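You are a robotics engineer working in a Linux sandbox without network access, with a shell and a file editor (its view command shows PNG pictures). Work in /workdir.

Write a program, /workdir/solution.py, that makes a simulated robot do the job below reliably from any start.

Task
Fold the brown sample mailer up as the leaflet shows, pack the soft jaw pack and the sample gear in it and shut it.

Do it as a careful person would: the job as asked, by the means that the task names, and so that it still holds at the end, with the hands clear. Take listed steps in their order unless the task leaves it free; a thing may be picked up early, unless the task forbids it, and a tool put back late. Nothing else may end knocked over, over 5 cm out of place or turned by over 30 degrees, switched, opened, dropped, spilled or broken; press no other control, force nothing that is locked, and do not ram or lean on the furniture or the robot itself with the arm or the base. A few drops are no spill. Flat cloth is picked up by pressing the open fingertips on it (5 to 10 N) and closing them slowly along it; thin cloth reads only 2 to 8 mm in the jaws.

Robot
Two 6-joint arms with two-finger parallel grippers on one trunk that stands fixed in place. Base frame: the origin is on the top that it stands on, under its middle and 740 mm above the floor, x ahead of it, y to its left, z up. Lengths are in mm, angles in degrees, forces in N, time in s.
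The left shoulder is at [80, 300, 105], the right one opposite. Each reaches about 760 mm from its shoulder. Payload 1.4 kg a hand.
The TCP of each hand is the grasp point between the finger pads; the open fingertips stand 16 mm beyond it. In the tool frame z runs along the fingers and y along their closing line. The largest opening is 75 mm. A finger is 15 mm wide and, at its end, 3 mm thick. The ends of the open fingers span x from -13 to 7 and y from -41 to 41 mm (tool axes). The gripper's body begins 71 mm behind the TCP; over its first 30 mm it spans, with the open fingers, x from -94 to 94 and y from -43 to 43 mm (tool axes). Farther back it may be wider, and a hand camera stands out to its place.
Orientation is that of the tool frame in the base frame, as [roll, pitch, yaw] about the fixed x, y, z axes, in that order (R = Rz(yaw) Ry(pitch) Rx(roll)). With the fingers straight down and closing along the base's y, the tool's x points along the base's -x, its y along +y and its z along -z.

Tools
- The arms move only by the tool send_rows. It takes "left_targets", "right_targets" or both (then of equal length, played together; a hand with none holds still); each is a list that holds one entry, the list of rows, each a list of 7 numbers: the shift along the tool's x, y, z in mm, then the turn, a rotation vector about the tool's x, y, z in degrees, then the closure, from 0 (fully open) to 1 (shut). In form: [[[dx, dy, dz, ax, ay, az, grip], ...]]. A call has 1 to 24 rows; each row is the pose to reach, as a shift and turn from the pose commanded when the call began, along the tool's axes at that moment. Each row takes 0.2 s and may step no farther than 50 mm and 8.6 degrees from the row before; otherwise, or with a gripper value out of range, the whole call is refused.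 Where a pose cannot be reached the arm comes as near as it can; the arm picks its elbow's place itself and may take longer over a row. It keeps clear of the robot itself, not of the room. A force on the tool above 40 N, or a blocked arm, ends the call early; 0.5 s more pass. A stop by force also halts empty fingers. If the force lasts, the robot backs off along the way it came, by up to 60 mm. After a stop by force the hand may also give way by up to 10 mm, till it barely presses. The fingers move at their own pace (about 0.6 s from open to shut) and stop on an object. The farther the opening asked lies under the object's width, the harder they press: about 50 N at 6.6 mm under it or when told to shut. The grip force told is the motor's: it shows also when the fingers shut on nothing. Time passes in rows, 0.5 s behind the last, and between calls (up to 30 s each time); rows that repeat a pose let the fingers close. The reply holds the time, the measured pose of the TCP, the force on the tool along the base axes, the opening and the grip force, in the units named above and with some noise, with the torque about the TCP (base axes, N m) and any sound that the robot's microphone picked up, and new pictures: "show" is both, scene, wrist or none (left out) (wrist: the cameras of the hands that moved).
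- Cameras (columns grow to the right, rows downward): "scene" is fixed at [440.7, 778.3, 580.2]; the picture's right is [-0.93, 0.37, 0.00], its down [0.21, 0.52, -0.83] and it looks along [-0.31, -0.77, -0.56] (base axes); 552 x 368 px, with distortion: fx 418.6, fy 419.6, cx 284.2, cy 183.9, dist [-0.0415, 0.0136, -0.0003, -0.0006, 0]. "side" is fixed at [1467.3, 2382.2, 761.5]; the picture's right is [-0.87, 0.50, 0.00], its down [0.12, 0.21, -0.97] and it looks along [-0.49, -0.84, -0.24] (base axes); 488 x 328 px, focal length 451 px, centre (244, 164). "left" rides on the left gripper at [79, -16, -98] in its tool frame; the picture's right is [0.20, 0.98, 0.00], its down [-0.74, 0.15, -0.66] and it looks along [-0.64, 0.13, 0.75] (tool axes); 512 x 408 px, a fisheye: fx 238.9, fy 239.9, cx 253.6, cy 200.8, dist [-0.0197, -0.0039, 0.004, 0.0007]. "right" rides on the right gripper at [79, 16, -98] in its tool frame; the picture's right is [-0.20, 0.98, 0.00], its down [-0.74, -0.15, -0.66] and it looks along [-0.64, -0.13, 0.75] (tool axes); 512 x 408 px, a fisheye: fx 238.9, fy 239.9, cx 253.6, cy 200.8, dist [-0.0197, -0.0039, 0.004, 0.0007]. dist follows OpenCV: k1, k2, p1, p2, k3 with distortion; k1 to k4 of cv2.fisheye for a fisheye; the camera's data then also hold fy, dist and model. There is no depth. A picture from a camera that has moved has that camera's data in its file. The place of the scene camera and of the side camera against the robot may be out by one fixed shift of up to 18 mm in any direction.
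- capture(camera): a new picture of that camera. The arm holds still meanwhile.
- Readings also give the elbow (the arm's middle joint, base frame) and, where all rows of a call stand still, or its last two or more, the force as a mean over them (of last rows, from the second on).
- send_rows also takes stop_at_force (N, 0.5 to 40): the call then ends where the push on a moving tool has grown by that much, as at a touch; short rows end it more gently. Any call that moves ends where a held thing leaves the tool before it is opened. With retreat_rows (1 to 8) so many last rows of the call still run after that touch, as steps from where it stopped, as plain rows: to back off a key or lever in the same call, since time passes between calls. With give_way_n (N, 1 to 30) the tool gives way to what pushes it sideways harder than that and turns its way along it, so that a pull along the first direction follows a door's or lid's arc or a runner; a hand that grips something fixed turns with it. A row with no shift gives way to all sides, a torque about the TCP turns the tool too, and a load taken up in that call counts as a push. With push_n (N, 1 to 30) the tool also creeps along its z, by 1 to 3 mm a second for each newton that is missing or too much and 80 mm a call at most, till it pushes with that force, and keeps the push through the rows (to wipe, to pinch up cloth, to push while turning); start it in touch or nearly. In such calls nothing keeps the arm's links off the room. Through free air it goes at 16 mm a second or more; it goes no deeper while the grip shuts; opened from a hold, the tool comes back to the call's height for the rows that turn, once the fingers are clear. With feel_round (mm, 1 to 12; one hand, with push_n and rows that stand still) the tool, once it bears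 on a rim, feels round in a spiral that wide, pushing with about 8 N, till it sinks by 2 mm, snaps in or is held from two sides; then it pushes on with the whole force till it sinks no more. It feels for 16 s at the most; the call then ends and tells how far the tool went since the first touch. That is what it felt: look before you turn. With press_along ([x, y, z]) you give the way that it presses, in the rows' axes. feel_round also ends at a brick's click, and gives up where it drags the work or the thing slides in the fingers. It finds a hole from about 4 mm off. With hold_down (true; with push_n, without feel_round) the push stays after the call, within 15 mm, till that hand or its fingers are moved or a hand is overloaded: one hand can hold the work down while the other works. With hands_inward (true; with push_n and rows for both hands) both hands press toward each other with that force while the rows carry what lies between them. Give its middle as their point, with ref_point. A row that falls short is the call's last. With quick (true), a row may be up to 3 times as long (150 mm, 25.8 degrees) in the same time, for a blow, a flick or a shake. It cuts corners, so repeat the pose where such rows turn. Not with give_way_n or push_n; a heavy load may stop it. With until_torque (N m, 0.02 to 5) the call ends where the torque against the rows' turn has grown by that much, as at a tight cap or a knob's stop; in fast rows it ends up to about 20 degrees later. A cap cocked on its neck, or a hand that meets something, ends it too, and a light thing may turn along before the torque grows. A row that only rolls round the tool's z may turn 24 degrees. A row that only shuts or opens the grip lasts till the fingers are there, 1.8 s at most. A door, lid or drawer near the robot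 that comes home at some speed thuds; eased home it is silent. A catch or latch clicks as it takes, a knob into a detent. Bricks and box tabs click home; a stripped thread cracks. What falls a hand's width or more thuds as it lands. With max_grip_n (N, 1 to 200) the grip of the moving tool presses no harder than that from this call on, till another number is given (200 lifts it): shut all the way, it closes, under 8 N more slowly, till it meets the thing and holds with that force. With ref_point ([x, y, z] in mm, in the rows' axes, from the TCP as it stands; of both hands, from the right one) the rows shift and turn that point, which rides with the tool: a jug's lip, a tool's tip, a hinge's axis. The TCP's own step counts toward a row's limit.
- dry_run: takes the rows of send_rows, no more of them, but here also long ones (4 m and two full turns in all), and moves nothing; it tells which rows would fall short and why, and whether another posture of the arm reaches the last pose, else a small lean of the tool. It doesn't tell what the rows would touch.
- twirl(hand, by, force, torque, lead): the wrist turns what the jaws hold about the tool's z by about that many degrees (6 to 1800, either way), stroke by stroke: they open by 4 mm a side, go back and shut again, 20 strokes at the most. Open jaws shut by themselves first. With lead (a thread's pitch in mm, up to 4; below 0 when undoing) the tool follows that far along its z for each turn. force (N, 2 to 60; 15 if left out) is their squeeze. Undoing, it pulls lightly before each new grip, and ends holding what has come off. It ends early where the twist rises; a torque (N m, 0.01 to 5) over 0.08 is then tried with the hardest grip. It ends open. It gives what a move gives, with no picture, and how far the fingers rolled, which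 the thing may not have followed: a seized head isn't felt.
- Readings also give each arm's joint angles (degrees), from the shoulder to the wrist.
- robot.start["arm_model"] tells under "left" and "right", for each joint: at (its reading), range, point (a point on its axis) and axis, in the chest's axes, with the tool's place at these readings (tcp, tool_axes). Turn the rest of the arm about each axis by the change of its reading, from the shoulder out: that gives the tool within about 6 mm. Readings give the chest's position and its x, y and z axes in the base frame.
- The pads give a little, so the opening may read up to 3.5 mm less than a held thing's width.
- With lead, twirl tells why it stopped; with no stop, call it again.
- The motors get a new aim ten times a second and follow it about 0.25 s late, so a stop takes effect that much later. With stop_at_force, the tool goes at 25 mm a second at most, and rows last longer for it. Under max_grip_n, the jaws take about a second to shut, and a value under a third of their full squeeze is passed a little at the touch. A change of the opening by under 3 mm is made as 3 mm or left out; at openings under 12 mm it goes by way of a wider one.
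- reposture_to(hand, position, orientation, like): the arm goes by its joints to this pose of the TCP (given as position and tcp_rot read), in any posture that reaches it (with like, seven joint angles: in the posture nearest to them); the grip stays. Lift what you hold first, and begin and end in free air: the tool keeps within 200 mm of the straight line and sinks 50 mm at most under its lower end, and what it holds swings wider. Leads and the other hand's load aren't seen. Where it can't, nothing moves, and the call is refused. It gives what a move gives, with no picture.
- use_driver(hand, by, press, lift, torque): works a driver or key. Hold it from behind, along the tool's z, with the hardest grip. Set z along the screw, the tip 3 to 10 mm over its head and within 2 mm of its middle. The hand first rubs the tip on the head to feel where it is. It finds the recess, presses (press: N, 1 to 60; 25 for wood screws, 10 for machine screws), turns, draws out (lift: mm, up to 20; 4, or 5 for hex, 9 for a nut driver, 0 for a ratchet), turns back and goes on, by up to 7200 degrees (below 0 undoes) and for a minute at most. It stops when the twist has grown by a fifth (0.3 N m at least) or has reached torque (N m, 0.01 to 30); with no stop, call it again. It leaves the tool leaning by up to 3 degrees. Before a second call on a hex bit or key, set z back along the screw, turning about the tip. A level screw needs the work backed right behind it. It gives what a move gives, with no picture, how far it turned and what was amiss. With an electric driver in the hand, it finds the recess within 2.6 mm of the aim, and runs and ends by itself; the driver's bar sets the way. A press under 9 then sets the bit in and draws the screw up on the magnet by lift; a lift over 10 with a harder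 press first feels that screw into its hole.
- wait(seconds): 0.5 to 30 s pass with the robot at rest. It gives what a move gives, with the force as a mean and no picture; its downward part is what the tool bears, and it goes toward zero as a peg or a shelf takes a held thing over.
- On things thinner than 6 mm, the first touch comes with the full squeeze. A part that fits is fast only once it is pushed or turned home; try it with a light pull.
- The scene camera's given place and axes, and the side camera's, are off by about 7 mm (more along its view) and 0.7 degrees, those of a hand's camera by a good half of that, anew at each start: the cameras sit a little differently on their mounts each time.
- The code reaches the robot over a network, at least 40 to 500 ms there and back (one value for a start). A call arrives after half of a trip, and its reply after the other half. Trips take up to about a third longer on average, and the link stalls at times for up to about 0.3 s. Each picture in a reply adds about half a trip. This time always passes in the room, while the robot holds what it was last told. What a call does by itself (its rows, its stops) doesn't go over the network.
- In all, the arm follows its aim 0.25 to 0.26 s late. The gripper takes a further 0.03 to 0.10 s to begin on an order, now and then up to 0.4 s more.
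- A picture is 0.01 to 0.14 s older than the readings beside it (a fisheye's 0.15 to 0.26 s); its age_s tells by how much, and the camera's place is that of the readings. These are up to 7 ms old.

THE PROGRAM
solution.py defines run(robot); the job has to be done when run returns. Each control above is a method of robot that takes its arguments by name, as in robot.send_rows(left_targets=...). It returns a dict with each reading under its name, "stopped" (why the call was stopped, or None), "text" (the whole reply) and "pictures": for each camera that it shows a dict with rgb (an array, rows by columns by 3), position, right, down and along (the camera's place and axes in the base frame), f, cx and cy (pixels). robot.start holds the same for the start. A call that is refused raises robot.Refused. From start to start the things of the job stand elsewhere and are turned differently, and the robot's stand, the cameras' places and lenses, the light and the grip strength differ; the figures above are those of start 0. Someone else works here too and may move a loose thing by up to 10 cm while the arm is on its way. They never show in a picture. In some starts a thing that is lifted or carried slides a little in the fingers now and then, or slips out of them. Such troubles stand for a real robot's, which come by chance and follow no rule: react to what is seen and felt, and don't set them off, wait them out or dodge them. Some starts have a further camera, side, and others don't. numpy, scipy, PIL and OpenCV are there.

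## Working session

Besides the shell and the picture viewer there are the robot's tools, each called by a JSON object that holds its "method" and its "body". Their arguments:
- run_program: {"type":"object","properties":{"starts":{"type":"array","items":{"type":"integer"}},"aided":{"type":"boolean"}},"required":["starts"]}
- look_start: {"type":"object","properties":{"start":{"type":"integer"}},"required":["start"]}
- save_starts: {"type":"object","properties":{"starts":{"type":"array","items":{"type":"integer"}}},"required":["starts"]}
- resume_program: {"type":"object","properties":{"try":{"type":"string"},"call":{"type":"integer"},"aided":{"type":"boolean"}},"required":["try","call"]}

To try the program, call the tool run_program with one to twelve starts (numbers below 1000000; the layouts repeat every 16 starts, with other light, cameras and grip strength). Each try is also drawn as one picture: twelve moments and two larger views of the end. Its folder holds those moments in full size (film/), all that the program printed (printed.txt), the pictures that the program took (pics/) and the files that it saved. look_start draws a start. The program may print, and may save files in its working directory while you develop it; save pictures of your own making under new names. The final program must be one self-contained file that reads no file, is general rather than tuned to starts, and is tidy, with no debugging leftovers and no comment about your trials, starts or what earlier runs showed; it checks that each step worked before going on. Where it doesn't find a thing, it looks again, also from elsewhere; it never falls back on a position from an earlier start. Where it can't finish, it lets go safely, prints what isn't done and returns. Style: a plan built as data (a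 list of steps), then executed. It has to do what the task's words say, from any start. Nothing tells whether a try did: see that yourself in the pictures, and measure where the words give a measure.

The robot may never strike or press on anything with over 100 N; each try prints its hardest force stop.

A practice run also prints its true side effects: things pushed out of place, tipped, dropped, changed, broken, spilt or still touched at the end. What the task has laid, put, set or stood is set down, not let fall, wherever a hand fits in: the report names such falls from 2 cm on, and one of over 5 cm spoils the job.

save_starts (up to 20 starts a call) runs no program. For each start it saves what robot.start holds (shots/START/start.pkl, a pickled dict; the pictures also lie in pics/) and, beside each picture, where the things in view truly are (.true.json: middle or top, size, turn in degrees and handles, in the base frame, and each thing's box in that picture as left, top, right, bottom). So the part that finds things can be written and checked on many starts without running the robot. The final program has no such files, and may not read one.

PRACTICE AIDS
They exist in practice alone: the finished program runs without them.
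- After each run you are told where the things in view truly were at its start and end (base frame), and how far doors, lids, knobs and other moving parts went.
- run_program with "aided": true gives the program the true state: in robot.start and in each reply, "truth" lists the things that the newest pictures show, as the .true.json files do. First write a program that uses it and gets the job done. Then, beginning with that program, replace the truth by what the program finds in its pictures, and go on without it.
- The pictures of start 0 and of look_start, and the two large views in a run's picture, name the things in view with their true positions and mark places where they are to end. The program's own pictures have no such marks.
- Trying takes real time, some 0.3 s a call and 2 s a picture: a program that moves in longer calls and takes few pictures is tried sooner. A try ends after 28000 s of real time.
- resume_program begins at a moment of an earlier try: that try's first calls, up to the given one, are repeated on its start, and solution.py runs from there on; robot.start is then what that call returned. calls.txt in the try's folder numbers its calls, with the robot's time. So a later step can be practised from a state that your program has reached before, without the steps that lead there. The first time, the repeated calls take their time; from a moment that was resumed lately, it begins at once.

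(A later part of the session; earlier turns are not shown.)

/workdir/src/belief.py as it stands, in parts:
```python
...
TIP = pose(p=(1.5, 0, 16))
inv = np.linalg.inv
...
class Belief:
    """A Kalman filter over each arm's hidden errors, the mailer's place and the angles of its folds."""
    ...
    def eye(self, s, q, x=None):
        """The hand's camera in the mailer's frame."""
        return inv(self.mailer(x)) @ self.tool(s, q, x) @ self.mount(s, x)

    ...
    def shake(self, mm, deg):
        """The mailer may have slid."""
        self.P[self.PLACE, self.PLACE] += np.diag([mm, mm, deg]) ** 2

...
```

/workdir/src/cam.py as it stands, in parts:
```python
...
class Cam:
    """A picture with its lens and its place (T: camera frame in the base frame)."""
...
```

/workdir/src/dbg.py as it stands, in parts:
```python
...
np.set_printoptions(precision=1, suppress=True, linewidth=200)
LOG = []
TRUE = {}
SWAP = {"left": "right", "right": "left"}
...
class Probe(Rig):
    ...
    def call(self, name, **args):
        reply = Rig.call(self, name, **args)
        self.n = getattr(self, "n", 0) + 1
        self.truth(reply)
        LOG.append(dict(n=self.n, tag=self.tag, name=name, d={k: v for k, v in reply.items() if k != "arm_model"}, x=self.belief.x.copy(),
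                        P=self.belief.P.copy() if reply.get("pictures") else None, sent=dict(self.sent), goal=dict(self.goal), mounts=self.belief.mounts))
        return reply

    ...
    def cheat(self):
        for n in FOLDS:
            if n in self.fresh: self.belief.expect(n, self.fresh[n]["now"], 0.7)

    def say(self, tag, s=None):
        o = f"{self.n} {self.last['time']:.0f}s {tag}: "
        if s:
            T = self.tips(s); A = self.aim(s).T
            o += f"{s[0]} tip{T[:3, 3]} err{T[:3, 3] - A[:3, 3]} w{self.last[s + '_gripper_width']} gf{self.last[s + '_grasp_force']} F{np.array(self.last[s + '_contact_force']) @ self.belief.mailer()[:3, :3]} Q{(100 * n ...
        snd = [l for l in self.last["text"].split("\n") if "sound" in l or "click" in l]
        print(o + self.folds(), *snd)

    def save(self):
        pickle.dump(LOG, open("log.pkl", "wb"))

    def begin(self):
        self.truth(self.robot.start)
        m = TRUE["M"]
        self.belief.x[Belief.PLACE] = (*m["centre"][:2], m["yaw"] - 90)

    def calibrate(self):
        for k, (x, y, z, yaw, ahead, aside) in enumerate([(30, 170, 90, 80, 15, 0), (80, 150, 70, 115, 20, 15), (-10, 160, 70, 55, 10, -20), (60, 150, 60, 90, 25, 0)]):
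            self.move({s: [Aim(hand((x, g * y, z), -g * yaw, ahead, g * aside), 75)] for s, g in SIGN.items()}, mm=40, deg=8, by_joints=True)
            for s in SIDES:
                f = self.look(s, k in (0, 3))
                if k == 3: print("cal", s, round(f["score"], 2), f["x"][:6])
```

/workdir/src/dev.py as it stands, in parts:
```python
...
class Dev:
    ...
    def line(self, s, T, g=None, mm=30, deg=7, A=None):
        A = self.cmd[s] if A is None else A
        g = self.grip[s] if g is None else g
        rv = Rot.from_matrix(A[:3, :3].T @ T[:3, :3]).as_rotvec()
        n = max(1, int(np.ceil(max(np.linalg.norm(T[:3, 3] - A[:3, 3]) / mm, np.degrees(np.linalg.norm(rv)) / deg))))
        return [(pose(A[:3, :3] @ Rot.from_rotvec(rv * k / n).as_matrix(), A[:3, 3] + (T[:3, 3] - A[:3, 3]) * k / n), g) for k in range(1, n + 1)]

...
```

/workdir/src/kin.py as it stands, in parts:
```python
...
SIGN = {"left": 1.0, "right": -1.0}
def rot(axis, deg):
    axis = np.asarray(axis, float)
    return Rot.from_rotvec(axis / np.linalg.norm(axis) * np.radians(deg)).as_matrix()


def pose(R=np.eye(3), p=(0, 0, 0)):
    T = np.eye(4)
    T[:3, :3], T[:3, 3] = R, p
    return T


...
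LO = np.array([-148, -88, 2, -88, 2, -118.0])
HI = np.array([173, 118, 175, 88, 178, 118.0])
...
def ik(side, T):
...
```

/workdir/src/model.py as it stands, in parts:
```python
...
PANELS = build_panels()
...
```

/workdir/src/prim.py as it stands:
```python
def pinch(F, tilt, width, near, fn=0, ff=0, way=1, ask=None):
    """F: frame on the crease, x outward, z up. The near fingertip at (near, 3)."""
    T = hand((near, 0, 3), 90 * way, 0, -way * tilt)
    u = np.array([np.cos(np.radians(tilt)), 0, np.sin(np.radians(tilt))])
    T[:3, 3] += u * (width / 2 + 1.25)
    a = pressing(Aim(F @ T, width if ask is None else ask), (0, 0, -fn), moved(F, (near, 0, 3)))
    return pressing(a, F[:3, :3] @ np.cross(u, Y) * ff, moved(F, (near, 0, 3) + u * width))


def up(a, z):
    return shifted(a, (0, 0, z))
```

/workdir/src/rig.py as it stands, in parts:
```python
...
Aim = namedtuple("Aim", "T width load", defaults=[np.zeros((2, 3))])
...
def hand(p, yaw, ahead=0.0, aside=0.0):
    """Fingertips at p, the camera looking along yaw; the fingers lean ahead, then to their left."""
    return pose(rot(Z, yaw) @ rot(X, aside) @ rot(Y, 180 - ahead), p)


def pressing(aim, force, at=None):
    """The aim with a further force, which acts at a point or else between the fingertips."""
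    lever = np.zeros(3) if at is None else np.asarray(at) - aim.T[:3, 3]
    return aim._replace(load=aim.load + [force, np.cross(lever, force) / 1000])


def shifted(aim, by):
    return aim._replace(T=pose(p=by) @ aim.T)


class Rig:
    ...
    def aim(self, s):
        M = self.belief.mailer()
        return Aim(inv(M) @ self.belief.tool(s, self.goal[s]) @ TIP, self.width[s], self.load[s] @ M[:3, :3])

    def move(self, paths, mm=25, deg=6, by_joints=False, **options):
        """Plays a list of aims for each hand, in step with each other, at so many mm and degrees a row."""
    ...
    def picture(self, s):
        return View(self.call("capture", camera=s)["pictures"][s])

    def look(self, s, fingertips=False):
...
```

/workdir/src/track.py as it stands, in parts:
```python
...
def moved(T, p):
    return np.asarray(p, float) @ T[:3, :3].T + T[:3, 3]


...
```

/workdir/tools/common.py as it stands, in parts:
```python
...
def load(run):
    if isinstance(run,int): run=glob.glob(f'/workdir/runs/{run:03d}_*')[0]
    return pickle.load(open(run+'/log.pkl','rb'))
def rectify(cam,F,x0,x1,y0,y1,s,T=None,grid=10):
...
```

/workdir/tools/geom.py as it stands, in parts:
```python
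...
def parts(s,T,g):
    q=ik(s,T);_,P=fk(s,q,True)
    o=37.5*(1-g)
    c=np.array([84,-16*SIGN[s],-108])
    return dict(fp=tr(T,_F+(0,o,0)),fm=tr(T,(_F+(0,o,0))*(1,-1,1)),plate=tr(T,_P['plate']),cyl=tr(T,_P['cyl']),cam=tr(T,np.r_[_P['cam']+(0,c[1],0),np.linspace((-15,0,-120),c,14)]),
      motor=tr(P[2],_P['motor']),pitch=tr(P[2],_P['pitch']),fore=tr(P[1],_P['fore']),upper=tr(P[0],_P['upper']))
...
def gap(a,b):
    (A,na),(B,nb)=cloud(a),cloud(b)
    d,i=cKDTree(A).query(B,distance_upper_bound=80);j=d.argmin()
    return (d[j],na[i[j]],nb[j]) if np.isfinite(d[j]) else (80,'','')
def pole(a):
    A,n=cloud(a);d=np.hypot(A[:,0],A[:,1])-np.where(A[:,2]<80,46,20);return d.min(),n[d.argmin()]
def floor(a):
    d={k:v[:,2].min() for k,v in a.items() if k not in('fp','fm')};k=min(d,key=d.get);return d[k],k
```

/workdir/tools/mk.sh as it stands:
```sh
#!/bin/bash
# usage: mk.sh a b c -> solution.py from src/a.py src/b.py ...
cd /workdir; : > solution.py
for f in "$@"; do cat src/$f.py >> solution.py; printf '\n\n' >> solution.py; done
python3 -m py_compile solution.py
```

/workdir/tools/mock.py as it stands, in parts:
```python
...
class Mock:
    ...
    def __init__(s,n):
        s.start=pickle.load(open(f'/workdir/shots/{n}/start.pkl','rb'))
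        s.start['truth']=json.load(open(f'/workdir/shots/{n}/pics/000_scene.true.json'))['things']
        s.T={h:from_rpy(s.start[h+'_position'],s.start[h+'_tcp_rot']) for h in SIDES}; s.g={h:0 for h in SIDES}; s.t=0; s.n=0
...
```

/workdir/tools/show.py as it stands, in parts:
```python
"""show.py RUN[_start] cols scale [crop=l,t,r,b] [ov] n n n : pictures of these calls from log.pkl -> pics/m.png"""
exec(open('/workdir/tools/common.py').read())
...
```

```bash
cd /workdir
python3 - <<'E'
s=open('src/dbg.py').read()
s=s.replace('''    def save(self):
        pickle.dump(LOG, open("log.pkl", "wb"))
''','''    def save(self):
        pickle.dump(LOG, open("log.pkl", "wb"))
        pickle.dump(MARKS, open("marks.pkl", "wb"))

    def mark(self, name):
        state = {k: v for k, v in self.__dict__.items() if k not in ("robot", "belief", "last")}
        MARKS[name] = copy.deepcopy((state, self.belief.__dict__, {k: v for k, v in self.last.items() if k != "pictures"}))
        print("mark", name, self.n)

    @classmethod
    def resume(cls, robot, run, name):
        import glob
        state, belief, last = pickle.load(open(glob.glob(f"/workdir/runs/{run}*/marks.pkl")[0], "rb"))[name]
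        r = cls.__new__(cls)
        r.__dict__.update(state); r.robot, r.last = robot, last
        r.belief = Belief.__new__(Belief); r.belief.__dict__.update(belief)
        return r
''').replace("LOG = []","LOG = []\nMARKS = {}")
open('src/dbg.py','w').write(s)
E
cat >> src/prim.py <<'E'


def lift(r, s, name, F, L, way, t, grip=9, fn=14, ff=3, deg=7.9, near=-6):
    w = L - near - 1.25
    r.move({s: [up(r.aim(s), 20), up(pinch(F, -3, 75, near, way=way), 50)]}, by_joints=True)
    r.belief.shake(3, 1); r.look(s)
    r.move({s: [up(pinch(F, -3, w + 7, near, way=way), 8)]}, mm=15, max_grip_n=grip)
    r.move({s: [pinch(F, -3, w + 7, near, way=way), pinch(F, -3, w + 7, near, 4, -3, way)]}, mm=5)
    r.move({s: [pinch(F, -3, w, near, 5, -3, way, ask=w - 15)] * 5 + [pinch(F, -3, w, near, fn, -1, way, ask=w - 15)]})
    r.say("pinched " + name, s)
    r.move({s: [pinch(F, t, w - t / 20, near, fn, ff, way, ask=w - 15)]}, deg=deg, mm=60)
    r.picture(s); r.say(f"tilt {t}", s)
    r.move({s: [pinch(F, t, 75, near, 6, 0, way)] * 3})
    r.move({s: [up(pinch(F, t, 75, near, way=way), 5), up(pinch(F, t - 10, 75, near, way=way), 40), up(pinch(F, 5, 75, near, way=way), 70)]})
    r.picture(s); r.say("free"); r.cheat()


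def park(r, s):
    r.move({s: [Aim(hand((110, 380 * SIGN[s], 90), -50 * SIGN[s], 10), 75)]}, by_joints=True)


def finger(T, k, width, shut=False):
    """The aim that puts the inner face's end of finger k (+1, -1 along the tool's y) at T."""
    return Aim(T @ pose(p=(0, -k * width / 2, 0)), width)


def cs(a):
    return np.array([np.cos(np.radians(a)), 0, np.sin(np.radians(a))])
E
cat > src/e7.py <<'E'
def run(robot):
    r = Probe(robot); r.begin()
    try:
        r.calibrate()
        park(r, "left")
        F = pose(p=(57, -35, 0))
        lift(r, "right", "front", F, 61, 1, 44)
        r.belief.shake(3, 1); r.look("right")
        r.mark("lifted")
        H = Aim(hand((-25, 60, 3), -90, 25), 75)
        def P(a, f=0):
            p = 57 * cs(a) + (0, 0, 1.5) + 1.5 * cs(a - 90) - (0, 0, 7) * np.clip((130 - a) / 40, 0, 1) * np.array((0, 0, 1)) if 0 else None
            R = np.interp(a, [60, 110], [59, 50]); p = R * cs(a) + (0, 0, 1.5) + 1.5 * cs(a - 90); p[2] -= np.interp(a, [60, 110], [9, 0])
            A = finger(F @ hand(p, 90, 25), -1, 75)
            return pressing(A, f * cs(a + 90), moved(F, p))
        r.move({"left": [up(H, 40)], "right": [shifted(P(20), (15, 0, 50))]}, by_joints=True)
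        r.move({"left": [up(H, 5), H, pressing(H, (0, 0, -15))]}, mm=10)
        rest = 18
        for top in (70, 90, 120, 150, 172):
            r.move({"right": [shifted(P(rest - 3), (15, 0, 40)), shifted(P(rest - 3), (12, 0, 0))]}, mm=20)
            r.move({"right": [P(a, 2) for a in np.arange(rest, top, 10)] + [P(top, 3)]}, mm=10)
            r.picture("left"); r.say(f"top {top}", "right")
            r.move({"right": [P(a) for a in np.arange(top, top - 75, -15) if a > 15]}, mm=20)
            r.move({"right": [shifted(r.aim("right"), (15, 0, 0)), shifted(r.aim("right"), (15, 0, 50))]})
            r.picture("left"); r.say("rest"); r.cheat()
            rest = r.fresh["front"]["now"] if "front" in getattr(r, "fresh", {}) else rest
        r.call("wait", seconds=20)
        r.picture("left"); r.say("later")
    finally:
        r.save()
E
sed -i '/if 0 else None/d' src/e7.py; tools/mk.sh kin cam model track belief rig dbg prim e7 && python3 tools/mock.py 3; python3 -c "
exec(open('tools/common.py').read())
print(rot(Z,90)@rot(Y,180))"
```

```text
mock done 50 calls 74 s
[[-0. -1.  0.]
 [-1.  0.  0.]
 [-0.  0. -1.]]call 17: {'hands': (1, 'plate', 'fp')}
call 18: {'hands': (3, 'motor', 'fp')}
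call 19: {'hands': (4, 'motor', 'fp')}
call 20: {'hands': (1, 'motor', 'plate')}
call 22: {'hands': (1, 'motor', 'plate')}
call 23: {'hands': (1, 'motor', 'fp')}
call 25: {'hands': (4, 'motor', 'fp')}
call 26: {'hands': (1, 'motor', 'plate')}
call 28: {'hands': (1, 'motor', 'plate')}
call 29: {'hands': (4, 'motor', 'fp')}
call 31: {'hands': (4, 'motor', 'fp')}
call 32: {'hands': (1, 'motor', 'plate')}
call 34: {'hands': (1, 'motor', 'plate')}
call 35: {'hands': (2, 'motor', 'fp')}
call 37: {'hands': (1, 'motor', 'fp')}
call 38: {'hands': (1, 'motor', 'plate')}
call 40: {'hands': (1, 'motor', 'plate')}
call 41: {'hands': (1, 'motor', 'plate')}
call 43: {'hands': (1, 'motor', 'fp')}
call 44: {'hands': (1, 'motor', 'plate')}
call 46: {'hands': (1, 'motor', 'plate')}
call 47: {'hands': (2, 'motor', 'plate')}
```

```bash
cd /workdir && cat > tools/plan.py <<'E'
"""offline planning helpers"""
exec(open('/workdir/tools/common.py').read()); exec(open('/workdir/tools/geom.py').read())
exec(open('/workdir/src/rig.py').read()); exec(open('/workdir/src/prim.py').read())
import itertools
def body(s,a,M,margin=3):
    T=M@a.T@inv(TIP); q=ik(s,T)
    if q is None or (q<LO+margin).any() or (q>HI-margin).any(): return None
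    return parts(s,T,1-a.width/75)
E
cat > /tmp/e.py <<'E'
exec(open('/workdir/tools/plan.py').read())
M=pose(rot(Z,-5),(214,-4,0)); F=pose(p=(57,-35,0))
for py,pa in((-35,25),(-60,30)):
  F=pose(p=(57,py,0))
  R=[body('right',finger(F@hand(55*cs(a),90,pa),-1,75),M) for a in(20,90,170)]
  out=[]
  for x,y,yaw,ah,asd in itertools.product((-40,),(40,70),(-150,-90,-45,0,45),(-20,0,30),(-30,0,30)):
    b=body('left',Aim(hand((x,y,3),yaw,ah,asd),0),M)
    if b and floor(b)[0]>12 and pole(b)[0]>10: out.append((round(min(gap(b,r)[0] for r in R)),x,y,yaw,ah,asd))
  print(py,sorted(out)[::-1][:10])
E
time python3 /tmp/e.py
```

```text
-35 [(53, -40, 70, 45, -20, -30), (51, -40, 70, 0, 0, -30), (50, -40, 70, 0, 30, -30), (50, -40, 70, 0, -20, -30), (46, -40, 70, -150, 30, 30), (33, -40, 70, -45, 30, -30), (27, -40, 70, 45, 0, -30), (27, -40, 40, 45, -20, -30), (24, -40, 40, 0, 30, -30), (24, -40, 40, 0, 0, -30)]
-60 [(80, -40, 70, 45, -20, -30), (80, -40, 70, 0, 30, -30), (80, -40, 70, 0, 0, -30), (80, -40, 70, 0, -20, -30), (78, -40, 70, -150, 30, 30), (65, -40, 70, -45, 30, -30), (56, -40, 40, 0, 30, -30), (56, -40, 40, 0, 0, -30), (54, -40, 40, 45, -20, -30), (51, -40, 70, 45, 0, -30)]
real	0m2.427s
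user	0m2.583s
sys	0m0.028s
```

```bash
cd /workdir && sed -i 's/(-150,-90,-45,0,45),(-20,0,30),(-30,0,30)/(-150,-120,-90,-45,0,30,45,60),(-30,-20,0,20,30),(0,)/' /tmp/e.py && python3 /tmp/e.py
```

```text
-35 [(14, -40, 70, 60, -30, 0), (14, -40, 70, 30, -30, 0), (13, -40, 70, 45, -30, 0), (10, -40, 70, 30, -20, 0), (6, -40, 70, -90, 30, 0), (5, -40, 70, 45, -20, 0), (2, -40, 70, 0, 30, 0), (2, -40, 70, 0, -30, 0), (2, -40, 70, -120, 30, 0), (2, -40, 70, -150, -20, 0)]
-60 [(48, -40, 70, 60, -30, 0), (47, -40, 70, 30, -30, 0), (46, -40, 70, 45, -30, 0), (40, -40, 70, 30, -20, 0), (37, -40, 70, -90, 30, 0), (33, -40, 70, 45, -20, 0), (29, -40, 70, 60, -20, 0), (27, -40, 70, -120, 30, 0), (25, -40, 70, -45, 30, 0), (20, -40, 40, 60, -30, 0)]
```

```bash
cd /workdir && sed -i 's/H = Aim(hand((-25, 60, 3), -90, 25), 75)/H = Aim(hand((-45, 60, 3), -90, 30), 75); F = pose(p=(57, -55, 0))/; s/F @ hand(p, 90, 25)/F @ hand(p, 90, 30)/' src/e7.py && tools/mk.sh kin cam model track belief rig dbg prim e7 && python3 tools/mock.py 3
```

```text
mock done 50 calls 74 s
```

{"method": "run_program", "body": {"starts": [3], "aided": true}}

```text
start 3: the program ran to its end; ended at 104 s after 60 calls; force stops 0; side effects: sample box is still touched; sample box back is still touched; picture: runs/013_start3/film.png
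truly, at the start (base frame, mm): brown sample mailer middle [214.0, -4.0, 2.0], turned 85.0 degrees; soft jaw pack middle [326.0, 276.0, 10.0], turned 1.0 degrees; brown sample mailer inside top [210.0, -4.0, 3.0], turned 85.0 degrees; sample gear middle [291.0, -317.0, 9.0], turned 124.0 degrees; brown sample mailer right inner wall middle [232.0, 191.0, 2.0], turned to 0.0 degrees (shut 90.0, open 0.0); brown sample mailer left front ear middle [288.0, -131.0, 2.0], turned to -0.0 degrees (shut 90.0, open 0.0); thumb nut middle [315.0, -488.0, 7.0], turned 90.0 degrees; brown sample mailer right front ear middle [310.0, 107.0, 2.0], turned to -0.0 degrees (shut 90.0, open 0.0); brown sample mailer right wall top middle [229.0, 158.0, 2.0], turned to 0.0 degrees (shut 90.0, open 0.0); brown sample mailer left inner wall middle [196.0, -199.0, 2.0], turned to 0.0 degrees (shut 90.0, open 0.0); thumb nut middle [250.0, -488.0, 7.0], turned 90.0 degrees; brown sample mailer left wall top middle [199.0, -166.0, 2.0], turned to 0.0 degrees (shut 90.0, open 0.0); brown sample mailer right outer wall middle [226.0, 124.0, 2.0], turned to -0.0 degrees (shut 90.0, open 0.0); brown sample mailer left outer wall middle [202.0, -132.0, 2.0], turned to -0.0 degrees (shut 90.0, open 0.0); knurled work stop middle [210.0, 485.0, 7.0], turned 90.0 degrees; ribbed hand grip middle [165.0, -479.0, 24.0], turned 90.0 degrees
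truly, at the end (base frame, mm): brown sample mailer middle [212.0, -5.0, 2.0], turned 84.0 degrees; soft jaw pack middle [326.0, 276.0, 10.0], turned 1.0 degrees; brown sample mailer inside top [208.0, -4.0, 3.0], turned 84.0 degrees; sample gear middle [291.0, -317.0, 9.0], turned 124.0 degrees; brown sample mailer right back ear middle [139.0, 123.0, 2.0], turned to 0.1 degrees (shut 90.0, open 0.0); brown sample mailer right outer wall middle [225.0, 124.0, 2.0], turned to 0.0 degrees (shut 90.0, open 0.0); brown sample mailer back wall middle [125.0, 4.0, 2.0], turned to -0.0 degrees (shut 90.0, open 0.0); brown sample mailer right wall top middle [228.0, 157.0, 2.0], turned to -0.0 degrees (shut 90.0, open 0.0); brown sample mailer left outer wall middle [199.0, -133.0, 2.0], turned to 0.0 degrees (shut 90.0, open 0.0); brown sample mailer right lid wing middle [51.0, 121.0, 2.0], turned to 0.1 degrees (shut 90.0, open 0.0); brown sample mailer left front ear middle [283.0, -132.0, 11.0], turned to 0.0 degrees (shut 90.0, open 0.0); brown sample mailer right inner wall middle [231.0, 190.0, 2.0], turned to -0.0 degrees (shut 90.0, open 0.0); brown sample mailer front wall middle [296.0, -13.0, 12.0], turned to 19.3 degrees (shut 90.0, open 0.0); brown sample mailer right front ear middle [307.0, 106.0, 11.0], turned to -0.0 degrees (shut 90.0, open 0.0); brown sample mailer lid middle [40.0, 13.0, 2.0], turned to 0.0 degrees (shut 90.0, open 0.0); brown sample mailer left wall top middle [196.0, -167.0, 2.0], turned to -0.0 degrees (shut 90.0, open 0.0)
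truly, parts that move: brown sample mailer right inner wall turns from 90 (shut) to 0 (open) degrees: 0 at the start, 0 to 0 on the way, -0 at the end; brown sample mailer left front ear turns from 90 (shut) to 0 (open) degrees: -0 at the start, -0 to -0 on the way, 0 at the end; brown sample mailer right front ear turns from 90 (shut) to 0 (open) degrees: -0 at the start, -0 to -0 on the way, -0 at the end; brown sample mailer right wall top turns from 90 (shut) to 0 (open) degrees: 0 at the start, 0 to 0 on the way, -0 at the end; brown sample mailer left inner wall turns from 90 (shut) to 0 (open) degrees: 0 at the start, 0 to 0 on the way, -0 at the end; brown sample mailer left wall top turns from 90 (shut) to 0 (open) degrees: 0 at the start, 0 to 0 on the way, -0 at the end; brown sample mailer right outer wall turns from 90 (shut) to 0 (open) degrees: -0 at the start, -0 to 0.1 on the way, 0 at the end; brown sample mailer left outer wall turns from 90 (shut) to 0 (open) degrees: -0 at the start, -0 to 0.1 on the way, 0 at the end
cal left 0.85 [-0.2 -0.3  0.4 -0.1 -0.3  0.1]
cal right 0.91 [-0.3 -0.4 -0.6 -0.  -0.1  0.1]
20 25s pinched front: r tip[ 87.6 -33.4   1.2] err[2.5 1.6 0. ] w57.5 gf12.6 F[-0.   0.3 16.5] Q[-1 53  0] M[214.0, -4.0, 2.0] -5.0 t0 
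22 27s tilt 44: r tip[ 75.  -34.1  24.5] err[ 0.2  0.9 -1.5] w57.3 gf10.6 F[3.6 1.4 8.6] Q[-7 21  1] M[213.0, -3.0, 2.0] -5.0 t0 front=47
25 31s free: M[212.0, -3.0, 2.0] -6.0 t0 front=18
mark lifted 26
31 42s top 70: r tip[ 24.6 -59.7  44.8] err[-15.8  -4.7  -2.7] w75.0 gf0.1 F[0.3 0.3 1.2] Q[-3 -2  3] M[212.0, -5.0, 2.0] -6.0 t0 front=20
34 45s rest: M[212.0, -5.0, 2.0] -6.0 t0 front=14
37 51s top 90: r tip[  2.  -62.5  46.8] err[-19.   -7.5  -4.7] w75.0 gf0.0 F[ 0.7 -1.3  0. ] Q[ 2 -5  4] M[212.0, -5.0, 2.0] -6.0 t0 front=19
40 54s rest: M[212.0, -5.0, 2.0] -6.0 t0 front=14
43 60s top 120: r tip[-22.6 -64.6  38.1] err[-18.4  -9.6  -7.5] w75.0 gf0.0 F[ 0.7  0.3 -0.8] Q[ 2  0 -1] M[212.0, -5.0, 2.0] -6.0 t0 front=19
46 63s rest: M[212.0, -5.0, 2.0] -6.0 t0 front=19
49 70s top 150: r tip[-36.3 -65.6  19.6] err[-13.2 -10.6  -8.2] w75.0 gf0.0 F[-0.1  0.6  0.4] Q[0 1 1] M[212.0, -5.0, 2.0] -6.0 t0 
52 73s rest: M[212.0, -5.0, 2.0] -6.0 t0 front=19
55 81s top 172: r tip[-35.9 -63.8   6.4] err[-6.1 -8.8 -3.6] w75.0 gf0.1 F[-2.2 -1.7  5.9] Q[ -5 -22  -3] M[212.0, -5.0, 2.0] -6.0 t0 
58 84s rest: M[212.0, -5.0, 2.0] -6.0 t0 front=19
60 104s later: M[212.0, -5.0, 2.0] -6.0 t0 front=19
```

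```bash
cd /workdir && python3 - <<'E'
s=open('src/e7.py').read()
a=s.index('    r = Probe'); b=s.index('        H = Aim')
s=s[:a]+'    r = Probe.resume(robot, "013", "lifted")\n    try:\n'+s[b:]
s=s.replace("return pressing(A, f * cs(a + 90), moved(F, p))","return pressing(A, f * cs(a + 90) - (f > 0) * np.interp(a, [20, 90], [4.5, 0]) * cs(a), moved(F, p))")
s=s.replace("[59, 50]","[60, 50]").replace("[9, 0]","[12, 0]")
s=s.replace("r.move({\"right\": [P(a, 2) for","r.move({\"right\": [P(rest, 0.1)] * 2 + [P(a, 2) for")
open('src/e7.py','w').write(s)
E
tools/mk.sh kin cam model track belief rig dbg prim e7
```

```text
(no output)
```

{"method": "resume_program", "body": {"try": "013_start3", "call": 26, "aided": true}}

```text
start 3: the program ran to its end; ended at 100 s after 34 calls; force stops 0; side effects: sample box is still touched; sample box back is still touched; picture: runs/014_start3/film.png
truly, at the start (base frame, mm): brown sample mailer middle [214.0, -4.0, 2.0], turned 85.0 degrees; soft jaw pack middle [326.0, 276.0, 10.0], turned 1.0 degrees; brown sample mailer inside top [210.0, -4.0, 3.0], turned 85.0 degrees; sample gear middle [291.0, -317.0, 9.0], turned 124.0 degrees; brown sample mailer right inner wall middle [232.0, 191.0, 2.0], turned to 0.0 degrees (shut 90.0, open 0.0); brown sample mailer left front ear middle [288.0, -131.0, 2.0], turned to -0.0 degrees (shut 90.0, open 0.0); thumb nut middle [315.0, -488.0, 7.0], turned 90.0 degrees; brown sample mailer right front ear middle [310.0, 107.0, 2.0], turned to -0.0 degrees (shut 90.0, open 0.0); brown sample mailer right wall top middle [229.0, 158.0, 2.0], turned to 0.0 degrees (shut 90.0, open 0.0); brown sample mailer left inner wall middle [196.0, -199.0, 2.0],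 turned to 0.0 degrees (shut 90.0, open 0.0); thumb nut middle [250.0, -488.0, 7.0], turned 90.0 degrees; brown sample mailer left wall top middle [199.0, -166.0, 2.0], turned to 0.0 degrees (shut 90.0, open 0.0); brown sample mailer right outer wall middle [226.0, 124.0, 2.0], turned to -0.0 degrees (shut 90.0, open 0.0); brown sample mailer left outer wall middle [202.0, -132.0, 2.0], turned to -0.0 degrees (shut 90.0, open 0.0); knurled work stop middle [210.0, 485.0, 7.0], turned 90.0 degrees; ribbed hand grip middle [165.0, -479.0, 24.0], turned 90.0 degrees
truly, at the end (base frame, mm): brown sample mailer middle [207.0, -7.0, 2.0], turned 82.0 degrees; soft jaw pack middle [326.0, 276.0, 10.0], turned 1.0 degrees; brown sample mailer inside top [203.0, -6.0, 3.0], turned 82.0 degrees; sample gear middle [291.0, -317.0, 9.0], turned 124.0 degrees; brown sample mailer right back ear middle [139.0, 124.0, 2.0], turned to 0.1 degrees (shut 90.0, open 0.0); brown sample mailer right outer wall middle [225.0, 121.0, 2.0], turned to 0.0 degrees (shut 90.0, open 0.0); brown sample mailer back wall middle [121.0, 5.0, 2.0], turned to -0.0 degrees (shut 90.0, open 0.0); brown sample mailer right wall top middle [230.0, 155.0, 2.0], turned to -0.0 degrees (shut 90.0, open 0.0); brown sample mailer front wall middle [273.0, -16.0, 30.0], turned to 71.5 degrees (shut 90.0, open 0.0); brown sample mailer left front ear middle [257.0, -135.0, 29.0], turned to -1.3 degrees (shut 90.0, open 0.0); brown sample mailer right front ear middle [289.0, 103.0, 29.0], turned to -1.3 degrees (shut 90.0, open 0.0); brown sample mailer left outer wall middle [190.0, -135.0, 2.0], turned to 0.0 degrees (shut 90.0, open 0.0); brown sample mailer right lid wing middle [51.0, 125.0, 2.0],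 turned to 0.1 degrees (shut 90.0, open 0.0); brown sample mailer right inner wall middle [234.0, 188.0, 2.0], turned to -0.0 degrees (shut 90.0, open 0.0); brown sample mailer lid middle [37.0, 17.0, 2.0], turned to 0.0 degrees (shut 90.0, open 0.0); brown sample mailer left wall top middle [185.0, -168.0, 2.0], turned to -0.0 degrees (shut 90.0, open 0.0)
truly, parts that move: brown sample mailer right inner wall turns from 90 (shut) to 0 (open) degrees: 0 at the start, 0 to 0 on the way, -0 at the end; brown sample mailer left front ear turns from 90 (shut) to 0 (open) degrees: -0 at the start, -1.9 to -0 on the way, -1.3 at the end; brown sample mailer right front ear turns from 90 (shut) to 0 (open) degrees: -0 at the start, -1.9 to -0 on the way, -1.3 at the end; brown sample mailer right wall top turns from 90 (shut) to 0 (open) degrees: 0 at the start, 0 to 0 on the way, -0 at the end; brown sample mailer left inner wall turns from 90 (shut) to 0 (open) degrees: 0 at the start, 0 to 0 on the way, -0 at the end; brown sample mailer left wall top turns from 90 (shut) to 0 (open) degrees: 0 at the start, 0 to 0 on the way, -0 at the end; brown sample mailer right outer wall turns from 90 (shut) to 0 (open) degrees: -0 at the start, -0 to 0.1 on the way, 0 at the end; brown sample mailer left outer wall turns from 90 (shut) to 0 (open) degrees: -0 at the start, -0 to 0.1 on the way, 0 at the end
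31 42s top 70: r tip[ 39.1 -60.3  42. ] err[-1.6 -5.3 -3.9] w75.0 gf0.4 F[ 3.9  1.3 -0.1] Q[-2 -2 -7] M[209.0, -6.0, 2.0] -7.0 t0 front=66
34 46s rest: M[209.0, -6.0, 2.0] -7.0 t0 front=31
37 51s top 90: r tip[ 15.  -61.4  45. ] err[-6.  -6.4 -5.7] w75.0 gf0.2 F[ 3.   0.5 -1.7] Q[-1  0 -8] M[208.0, -6.0, 2.0] -7.0 t0 front=89
40 54s rest: M[208.0, -6.0, 2.0] -7.0 t0 front=43
43 59s top 120: r tip[  2.  -61.   43.4] err[ 6.2 -6.  -2.1] w75.0 gf0.4 F[ 3.8 -2.7  0.5] Q[ -3 -11  -2] M[208.0, -7.0, 2.0] -8.0 t0 front=104
46 62s rest: M[208.0, -7.0, 2.0] -8.0 t0 front=51
49 68s top 150: r tip[-11.6 -56.6  31.6] err[11.5 -1.6  3.8] w75.0 gf0.2 F[ 2.9 -0.2  3.2] Q[ -7 -17  -4] M[208.0, -7.0, 2.0] -8.0 t0 front=129
52 70s rest: M[208.0, -7.0, 2.0] -8.0 t0 front=65
55 76s top 172: r tip[ -6.9 -48.8  20.2] err[22.9  6.2 10.3] w75.0 gf0.3 F[ 2.8 -1.2  8. ] Q[  0 -32  -5] M[208.0, -7.0, 2.0] -8.0 t0 front=135 lfe=-2 rfe=-2
58 79s rest: M[207.0, -7.0, 2.0] -8.0 t0 front=72 lfe=-1 rfe=-1
60 100s later: M[207.0, -7.0, 2.0] -8.0 t0 front=72 lfe=-1 rfe=-1
```

```bash
cd /workdir && cat > src/e7.py <<'E'
def run(robot):
    r = Probe.resume(robot, "013", "lifted")
    try:
        H = Aim(hand((-45, 60, 3), -90, 30), 75); F = pose(p=(57, -55, 0))
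        def P(a, f=0, R=None, over=10, n=4.5):
            p = np.interp(a, [60, 110], [60, 54]) * cs(a) + (0, 0, 1.5) + 1.5 * cs(a - 90); p[2] -= np.interp(a, [60, 110], [over, -2])
            A = finger(F @ hand(p, 90, 30), -1, 75)
            return pressing(A, f * cs(a + 90) - (f > 0) * np.interp(a, [20, 70], [n, 0]) * cs(a), moved(F, p))
        r.move({"left": [up(H, 40)], "right": [shifted(P(20), (15, 0, 50))]}, by_joints=True)
        r.move({"left": [up(H, 5), H, pressing(H, (0, 0, -18))]}, mm=10)
        rest = 18
        for top, hold, extra in ((100, 0, 0), (100, 15, 0), (100, 0, 0), (150, 0, 0), (172, 0, 4), (175, 10, 8)):
            r.move({"right": [shifted(P(rest - 3), (15, 0, 40)), shifted(P(rest - 3), (12, 0, 0))]}, mm=20)
            r.move({"right": [P(rest, 0.1)] * 2 + [P(a, 1.5 + a / 45) for a in np.arange(rest, top, 10)] + [P(top, 1.5 + top / 45 + extra)]}, mm=10)
            if hold:
                r.picture("left"); r.say(f"top {top}", "right")
                r.call("wait", seconds=hold)
            r.picture("left"); r.say(f"top {top}", "right")
            r.move({"right": [P(a) for a in np.arange(top, top * .45 - 10, -12)]}, mm=20)
            r.move({"right": [shifted(r.aim("right"), (15, 0, 0)), shifted(r.aim("right"), (15, 0, 50))]})
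            r.picture("left"); r.say("rest"); r.cheat()
            rest = r.fresh["front"]["now"]
            r.belief.shake(3, 1); f = r.look("right"); print(f["score"], r.belief.x[36:39])
        r.call("wait", seconds=20)
        r.picture("left"); r.say("later")
    finally:
        r.save()
E
tools/mk.sh kin cam model track belief rig dbg prim e7
```

```text
(no output)
```

{"method": "resume_program", "body": {"try": "013_start3", "call": 26, "aided": true}}

```text
start 3: the program ran to its end; ended at 139 s after 50 calls; force stops 0; side effects: sample box is still touched; sample box back is still touched; picture: runs/015_start3/film.png
truly, at the start (base frame, mm): brown sample mailer middle [214.0, -4.0, 2.0], turned 85.0 degrees; soft jaw pack middle [326.0, 276.0, 10.0], turned 1.0 degrees; brown sample mailer inside top [210.0, -4.0, 3.0], turned 85.0 degrees; sample gear middle [291.0, -317.0, 9.0], turned 124.0 degrees; brown sample mailer right inner wall middle [232.0, 191.0, 2.0], turned to 0.0 degrees (shut 90.0, open 0.0); brown sample mailer left front ear middle [288.0, -131.0, 2.0], turned to -0.0 degrees (shut 90.0, open 0.0); thumb nut middle [315.0, -488.0, 7.0], turned 90.0 degrees; brown sample mailer right front ear middle [310.0, 107.0, 2.0], turned to -0.0 degrees (shut 90.0, open 0.0); brown sample mailer right wall top middle [229.0, 158.0, 2.0], turned to 0.0 degrees (shut 90.0, open 0.0); brown sample mailer left inner wall middle [196.0, -199.0, 2.0], turned to 0.0 degrees (shut 90.0, open 0.0); thumb nut middle [250.0, -488.0, 7.0], turned 90.0 degrees; brown sample mailer left wall top middle [199.0, -166.0, 2.0], turned to 0.0 degrees (shut 90.0, open 0.0); brown sample mailer right outer wall middle [226.0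, 124.0, 2.0], turned to -0.0 degrees (shut 90.0, open 0.0); brown sample mailer left outer wall middle [202.0, -132.0, 2.0], turned to -0.0 degrees (shut 90.0, open 0.0); knurled work stop middle [210.0, 485.0, 7.0], turned 90.0 degrees; ribbed hand grip middle [165.0, -479.0, 24.0], turned 90.0 degrees
truly, at the end (base frame, mm): brown sample mailer middle [209.0, -6.0, 2.0], turned 83.0 degrees; soft jaw pack middle [326.0, 276.0, 10.0], turned 1.0 degrees; brown sample mailer inside top [205.0, -6.0, 3.0], turned 83.0 degrees; sample gear middle [291.0, -317.0, 9.0], turned 124.0 degrees; brown sample mailer right back ear middle [139.0, 123.0, 2.0], turned to 0.1 degrees (shut 90.0, open 0.0); brown sample mailer right outer wall middle [225.0, 122.0, 2.0], turned to 0.0 degrees (shut 90.0, open 0.0); brown sample mailer back wall middle [122.0, 5.0, 2.0], turned to -0.0 degrees (shut 90.0, open 0.0); brown sample mailer left front ear middle [257.0, -133.0, 30.0], turned to -11.8 degrees (shut 90.0, open 0.0); brown sample mailer right wall top middle [229.0, 155.0, 2.0], turned to -0.0 degrees (shut 90.0, open 0.0); brown sample mailer front wall middle [267.0, -14.0, 32.0], turned to 86.7 degrees (shut 90.0, open 0.0); brown sample mailer right front ear middle [287.0, 104.0, 30.0], turned to -11.8 degrees (shut 90.0, open 0.0); brown sample mailer right lid wing middle [51.0, 124.0, 2.0], turned to 0.1 degrees (shut 90.0, open 0.0); brown sample mailer right inner wall middle [233.0, 188.0, 2.0], turned to -0.0 degrees (shut 90.0, open 0.0); brown sample mailer left outer wall middle [193.0, -134.0, 2.0], turned to 0.0 degrees (shut 90.0, open 0.0); brown sample mailer lid middle [38.0, 15.0, 2.0], turned to 0.0 degrees (shut 90.0, open 0.0); brown sample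 mailer left wall top middle [188.0, -168.0, 2.0], turned to -0.0 degrees (shut 90.0, open 0.0)
truly, parts that move: brown sample mailer right inner wall turns from 90 (shut) to 0 (open) degrees: 0 at the start, 0 to 0 on the way, -0 at the end; brown sample mailer left front ear turns from 90 (shut) to 0 (open) degrees: -0 at the start, -26.2 to -0 on the way, -11.8 at the end; brown sample mailer right front ear turns from 90 (shut) to 0 (open) degrees: -0 at the start, -26.2 to -0 on the way, -11.8 at the end; brown sample mailer right wall top turns from 90 (shut) to 0 (open) degrees: 0 at the start, 0 to 0 on the way, -0 at the end; brown sample mailer left inner wall turns from 90 (shut) to 0 (open) degrees: 0 at the start, 0 to 0 on the way, -0 at the end; brown sample mailer left wall top turns from 90 (shut) to 0 (open) degrees: 0 at the start, 0 to 0 on the way, -0 at the end; brown sample mailer right outer wall turns from 90 (shut) to 0 (open) degrees: -0 at the start, -0 to 0.1 on the way, 0 at the end; brown sample mailer left outer wall turns from 90 (shut) to 0 (open) degrees: -0 at the start, -0 to 0.1 on the way, 0 at the end
31 44s top 100: r tip[  8.1 -60.1  51. ] err[-3.3 -5.1 -4.8] w75.0 gf0.1 F[ 5.1 -0.4 -1.1] Q[-2 -6  1] M[209.0, -6.0, 2.0] -7.0 t0 front=99
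34 47s rest: M[209.0, -6.0, 2.0] -7.0 t0 front=48
0.7932960893854749 [223.   -8.   -6.4]
38 52s top 100: r tip[  7.5 -61.8  50.3] err[-3.9 -6.8 -5.4] w75.0 gf0.4 F[ 4.5 -0.6 -0.9] Q[ 1 -3  1] M[209.0, -6.0, 2.0] -7.0 t0 front=100
40 68s top 100: r tip[  7.  -61.9  50.3] err[-4.4 -6.9 -5.4] w75.0 gf0.2 F[ 4.3 -1.1 -0.2] Q[ 1 -3  2] M[209.0, -6.0, 2.0] -7.0 t0 front=101
43 71s rest: M[209.0, -6.0, 2.0] -7.0 t0 front=59
0.7863013698630137 [222.4  -8.7  -6.6]
47 76s top 100: r tip[  5.7 -59.6  51.4] err[-5.7 -4.6 -4.3] w75.0 gf0.6 F[ 2.6  0.8 -0.7] Q[ 1 -8  5] M[209.0, -6.0, 2.0] -7.0 t0 front=104
50 79s rest: M[209.0, -6.0, 2.0] -7.0 t0 front=59
0.7650273224043715 [222.9  -8.6  -6.7]
54 84s top 150: r tip[-18.2 -57.6  34.2] err[ 8.3 -2.6  2.4] w75.0 gf0.1 F[ 3.3 -1.8  7.1] Q[ -1 -36 -11] M[209.0, -6.0, 2.0] -7.0 t0 front=137 lfe=-5 rfe=-5
57 88s rest: M[209.0, -6.0, 2.0] -7.0 t0 front=71 lfe=-1 rfe=-1
0.8392857142857143 [222.1  -7.9  -6.7]
61 94s top 172: r tip[-10.6 -52.   19.8] err[23.1  3.   7.3] w75.0 gf0.2 F[ 3.4 -0.8 11.4] Q[ -3 -57 -10] M[209.0, -6.0, 2.0] -7.0 t0 front=142 lfe=-14 rfe=-14
64 98s rest: M[209.0, -6.0, 2.0] -7.0 t0 front=78 lfe=-1 rfe=-1
0.8384615384615385 [222.8  -8.5  -6.9]
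68 103s top 175: r tip[-10.8 -55.2  15.4] err[23.3 -0.2  5.7] w75.0 gf0.1 F[ 2.1 -3.  16.2] Q[  0 -77 -13] M[209.0, -6.0, 2.0] -7.0 t0 front=144 lfe=-19 rfe=-19
70 114s top 175: r tip[-11.1 -55.4  14.4] err[23.  -0.4  4.7] w75.0 gf0.2 F[ 2.2 -2.3 16.4] Q[ -1 -75 -10] M[209.0, -6.0, 2.0] -7.0 t0 front=146 lfe=-26 rfe=-26
73 118s rest: M[209.0, -6.0, 2.0] -7.0 t0 front=87 lfe=-12 rfe=-12
0.8627450980392157 [222.5  -8.3  -6.7]
76 139s later: M[209.0, -6.0, 2.0] -7.0 t0 front=87 lfe=-12 rfe=-12
```

```bash
cd /workdir
python3 - <<'E'
exec(open('/workdir/tools/common.py').read())
import matplotlib
E
python3 - <<'E'
exec(open('/workdir/tools/common.py').read())
ims=[]
for n in range(16):
    T={}
    for f in glob.glob(f'shots/{n}/pics/*.true.json'):
        for t in json.load(open(f))['things']: T[t['name']+str(t.get('centre'))]=t
    st=pickle.load(open(f'shots/{n}/start.pkl','rb'))
    c=Cam(st['pictures']['scene']); im=rectify(c,np.eye(4),-120,520,-520,560,.36,grid=0)
    px=lambda p:(int((p[0]+120)*.36),int((p[1]+520)*.36))
    for x in (300,400): cv2.line(im,px((x,-520)),px((x,560)),(255,255,0),1)
    cv2.circle(im,px((0,0)),16,(0,0,255),1)
    o=f'{n}: '
    for t in T.values():
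        if t['name']=='brown sample mailer':
            M=pose(rot(Z,t['yaw']-90),(*t['centre'][:2],0)); o+=f"M{t['centre'][:2]} {t['yaw']-90} "
            for p in PANELS.values(): cv2.polylines(im,[np.array([px(q) for q in moved(M,np.c_[p[3],np.zeros(len(p[3]))])])],True,(0,0,255),1)
        elif 'mailer' not in t['name']:
            cv2.circle(im,px(t['centre']),int(max(t['size'][:2])*.18),(255,0,255),1)
            if t['name'] in('soft jaw pack','sample gear'): o+=f"{t['name'][-4:]}{t['centre'][:2]} {t['yaw']} "
    print(o); cv2.putText(im,str(n),(3,14),0,.5,(0,255,255),1); ims.append(im)
cv2.imwrite('pics/m.png',np.vstack([np.hstack(ims[:8]),np.hstack(ims[8:])]))
E
```

```text
0: M[209.0, 88.0] 16.0 pack[246.0, 379.0] -64.0 gear[109.0, -145.0] -9.0 
1: M[240.0, 112.0] -36.0 pack[177.0, 381.0] 63.0 gear[137.0, -140.0] 31.0 
2: M[237.0, 88.0] 29.0 pack[204.0, 385.0] 147.0 gear[261.0, -220.0] -144.0 
3: M[214.0, -4.0] -5.0 pack[326.0, 276.0] 1.0 gear[291.0, -317.0] 124.0 
4: M[217.0, 94.0] 18.0 pack[228.0, 372.0] 27.0 gear[283.0, -300.0] 20.0 
5: M[210.0, 63.0] 21.0 pack[283.0, 323.0] -151.0 gear[297.0, -222.0] 117.0 
6: M[249.0, 28.0] -16.0 pack[304.0, 332.0] -42.0 gear[244.0, -252.0] 103.0 
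7: M[292.0, -7.0] -9.0 pack[275.0, 300.0] -173.0 gear[257.0, -308.0] -96.0 
8: M[221.0, 63.0] -34.0 pack[207.0, 379.0] 68.0 gear[336.0, -236.0] -166.0 
9: M[239.0, 95.0] 21.0 pack[331.0, 374.0] -71.0 gear[151.0, -178.0] 19.0 
10: M[252.0, 108.0] 31.0 pack[298.0, 379.0] -147.0 gear[145.0, -188.0] -24.0 
11: M[197.0, -1.0] 25.0 pack[230.0, 321.0] -50.0 gear[228.0, -338.0] -38.0 
12: M[242.0, 49.0] -27.0 pack[238.0, 337.0] 59.0 gear[55.0, -159.0] -108.0 
13: M[286.0, 4.0] -6.0 pack[365.0, 340.0] 103.0 gear[93.0, -167.0] 107.0 
14: M[248.0, 22.0] -18.0 pack[253.0, 323.0] 149.0 gear[252.0, -278.0] 163.0 
15: M[251.0, 106.0] 36.0 pack[238.0, 380.0] 47.0 gear[245.0, -251.0] -63.0 Traceback (most recent call last):
  File "<stdin>", line 2, in <module>
ModuleNotFoundError: No module named 'matplotlib'
```

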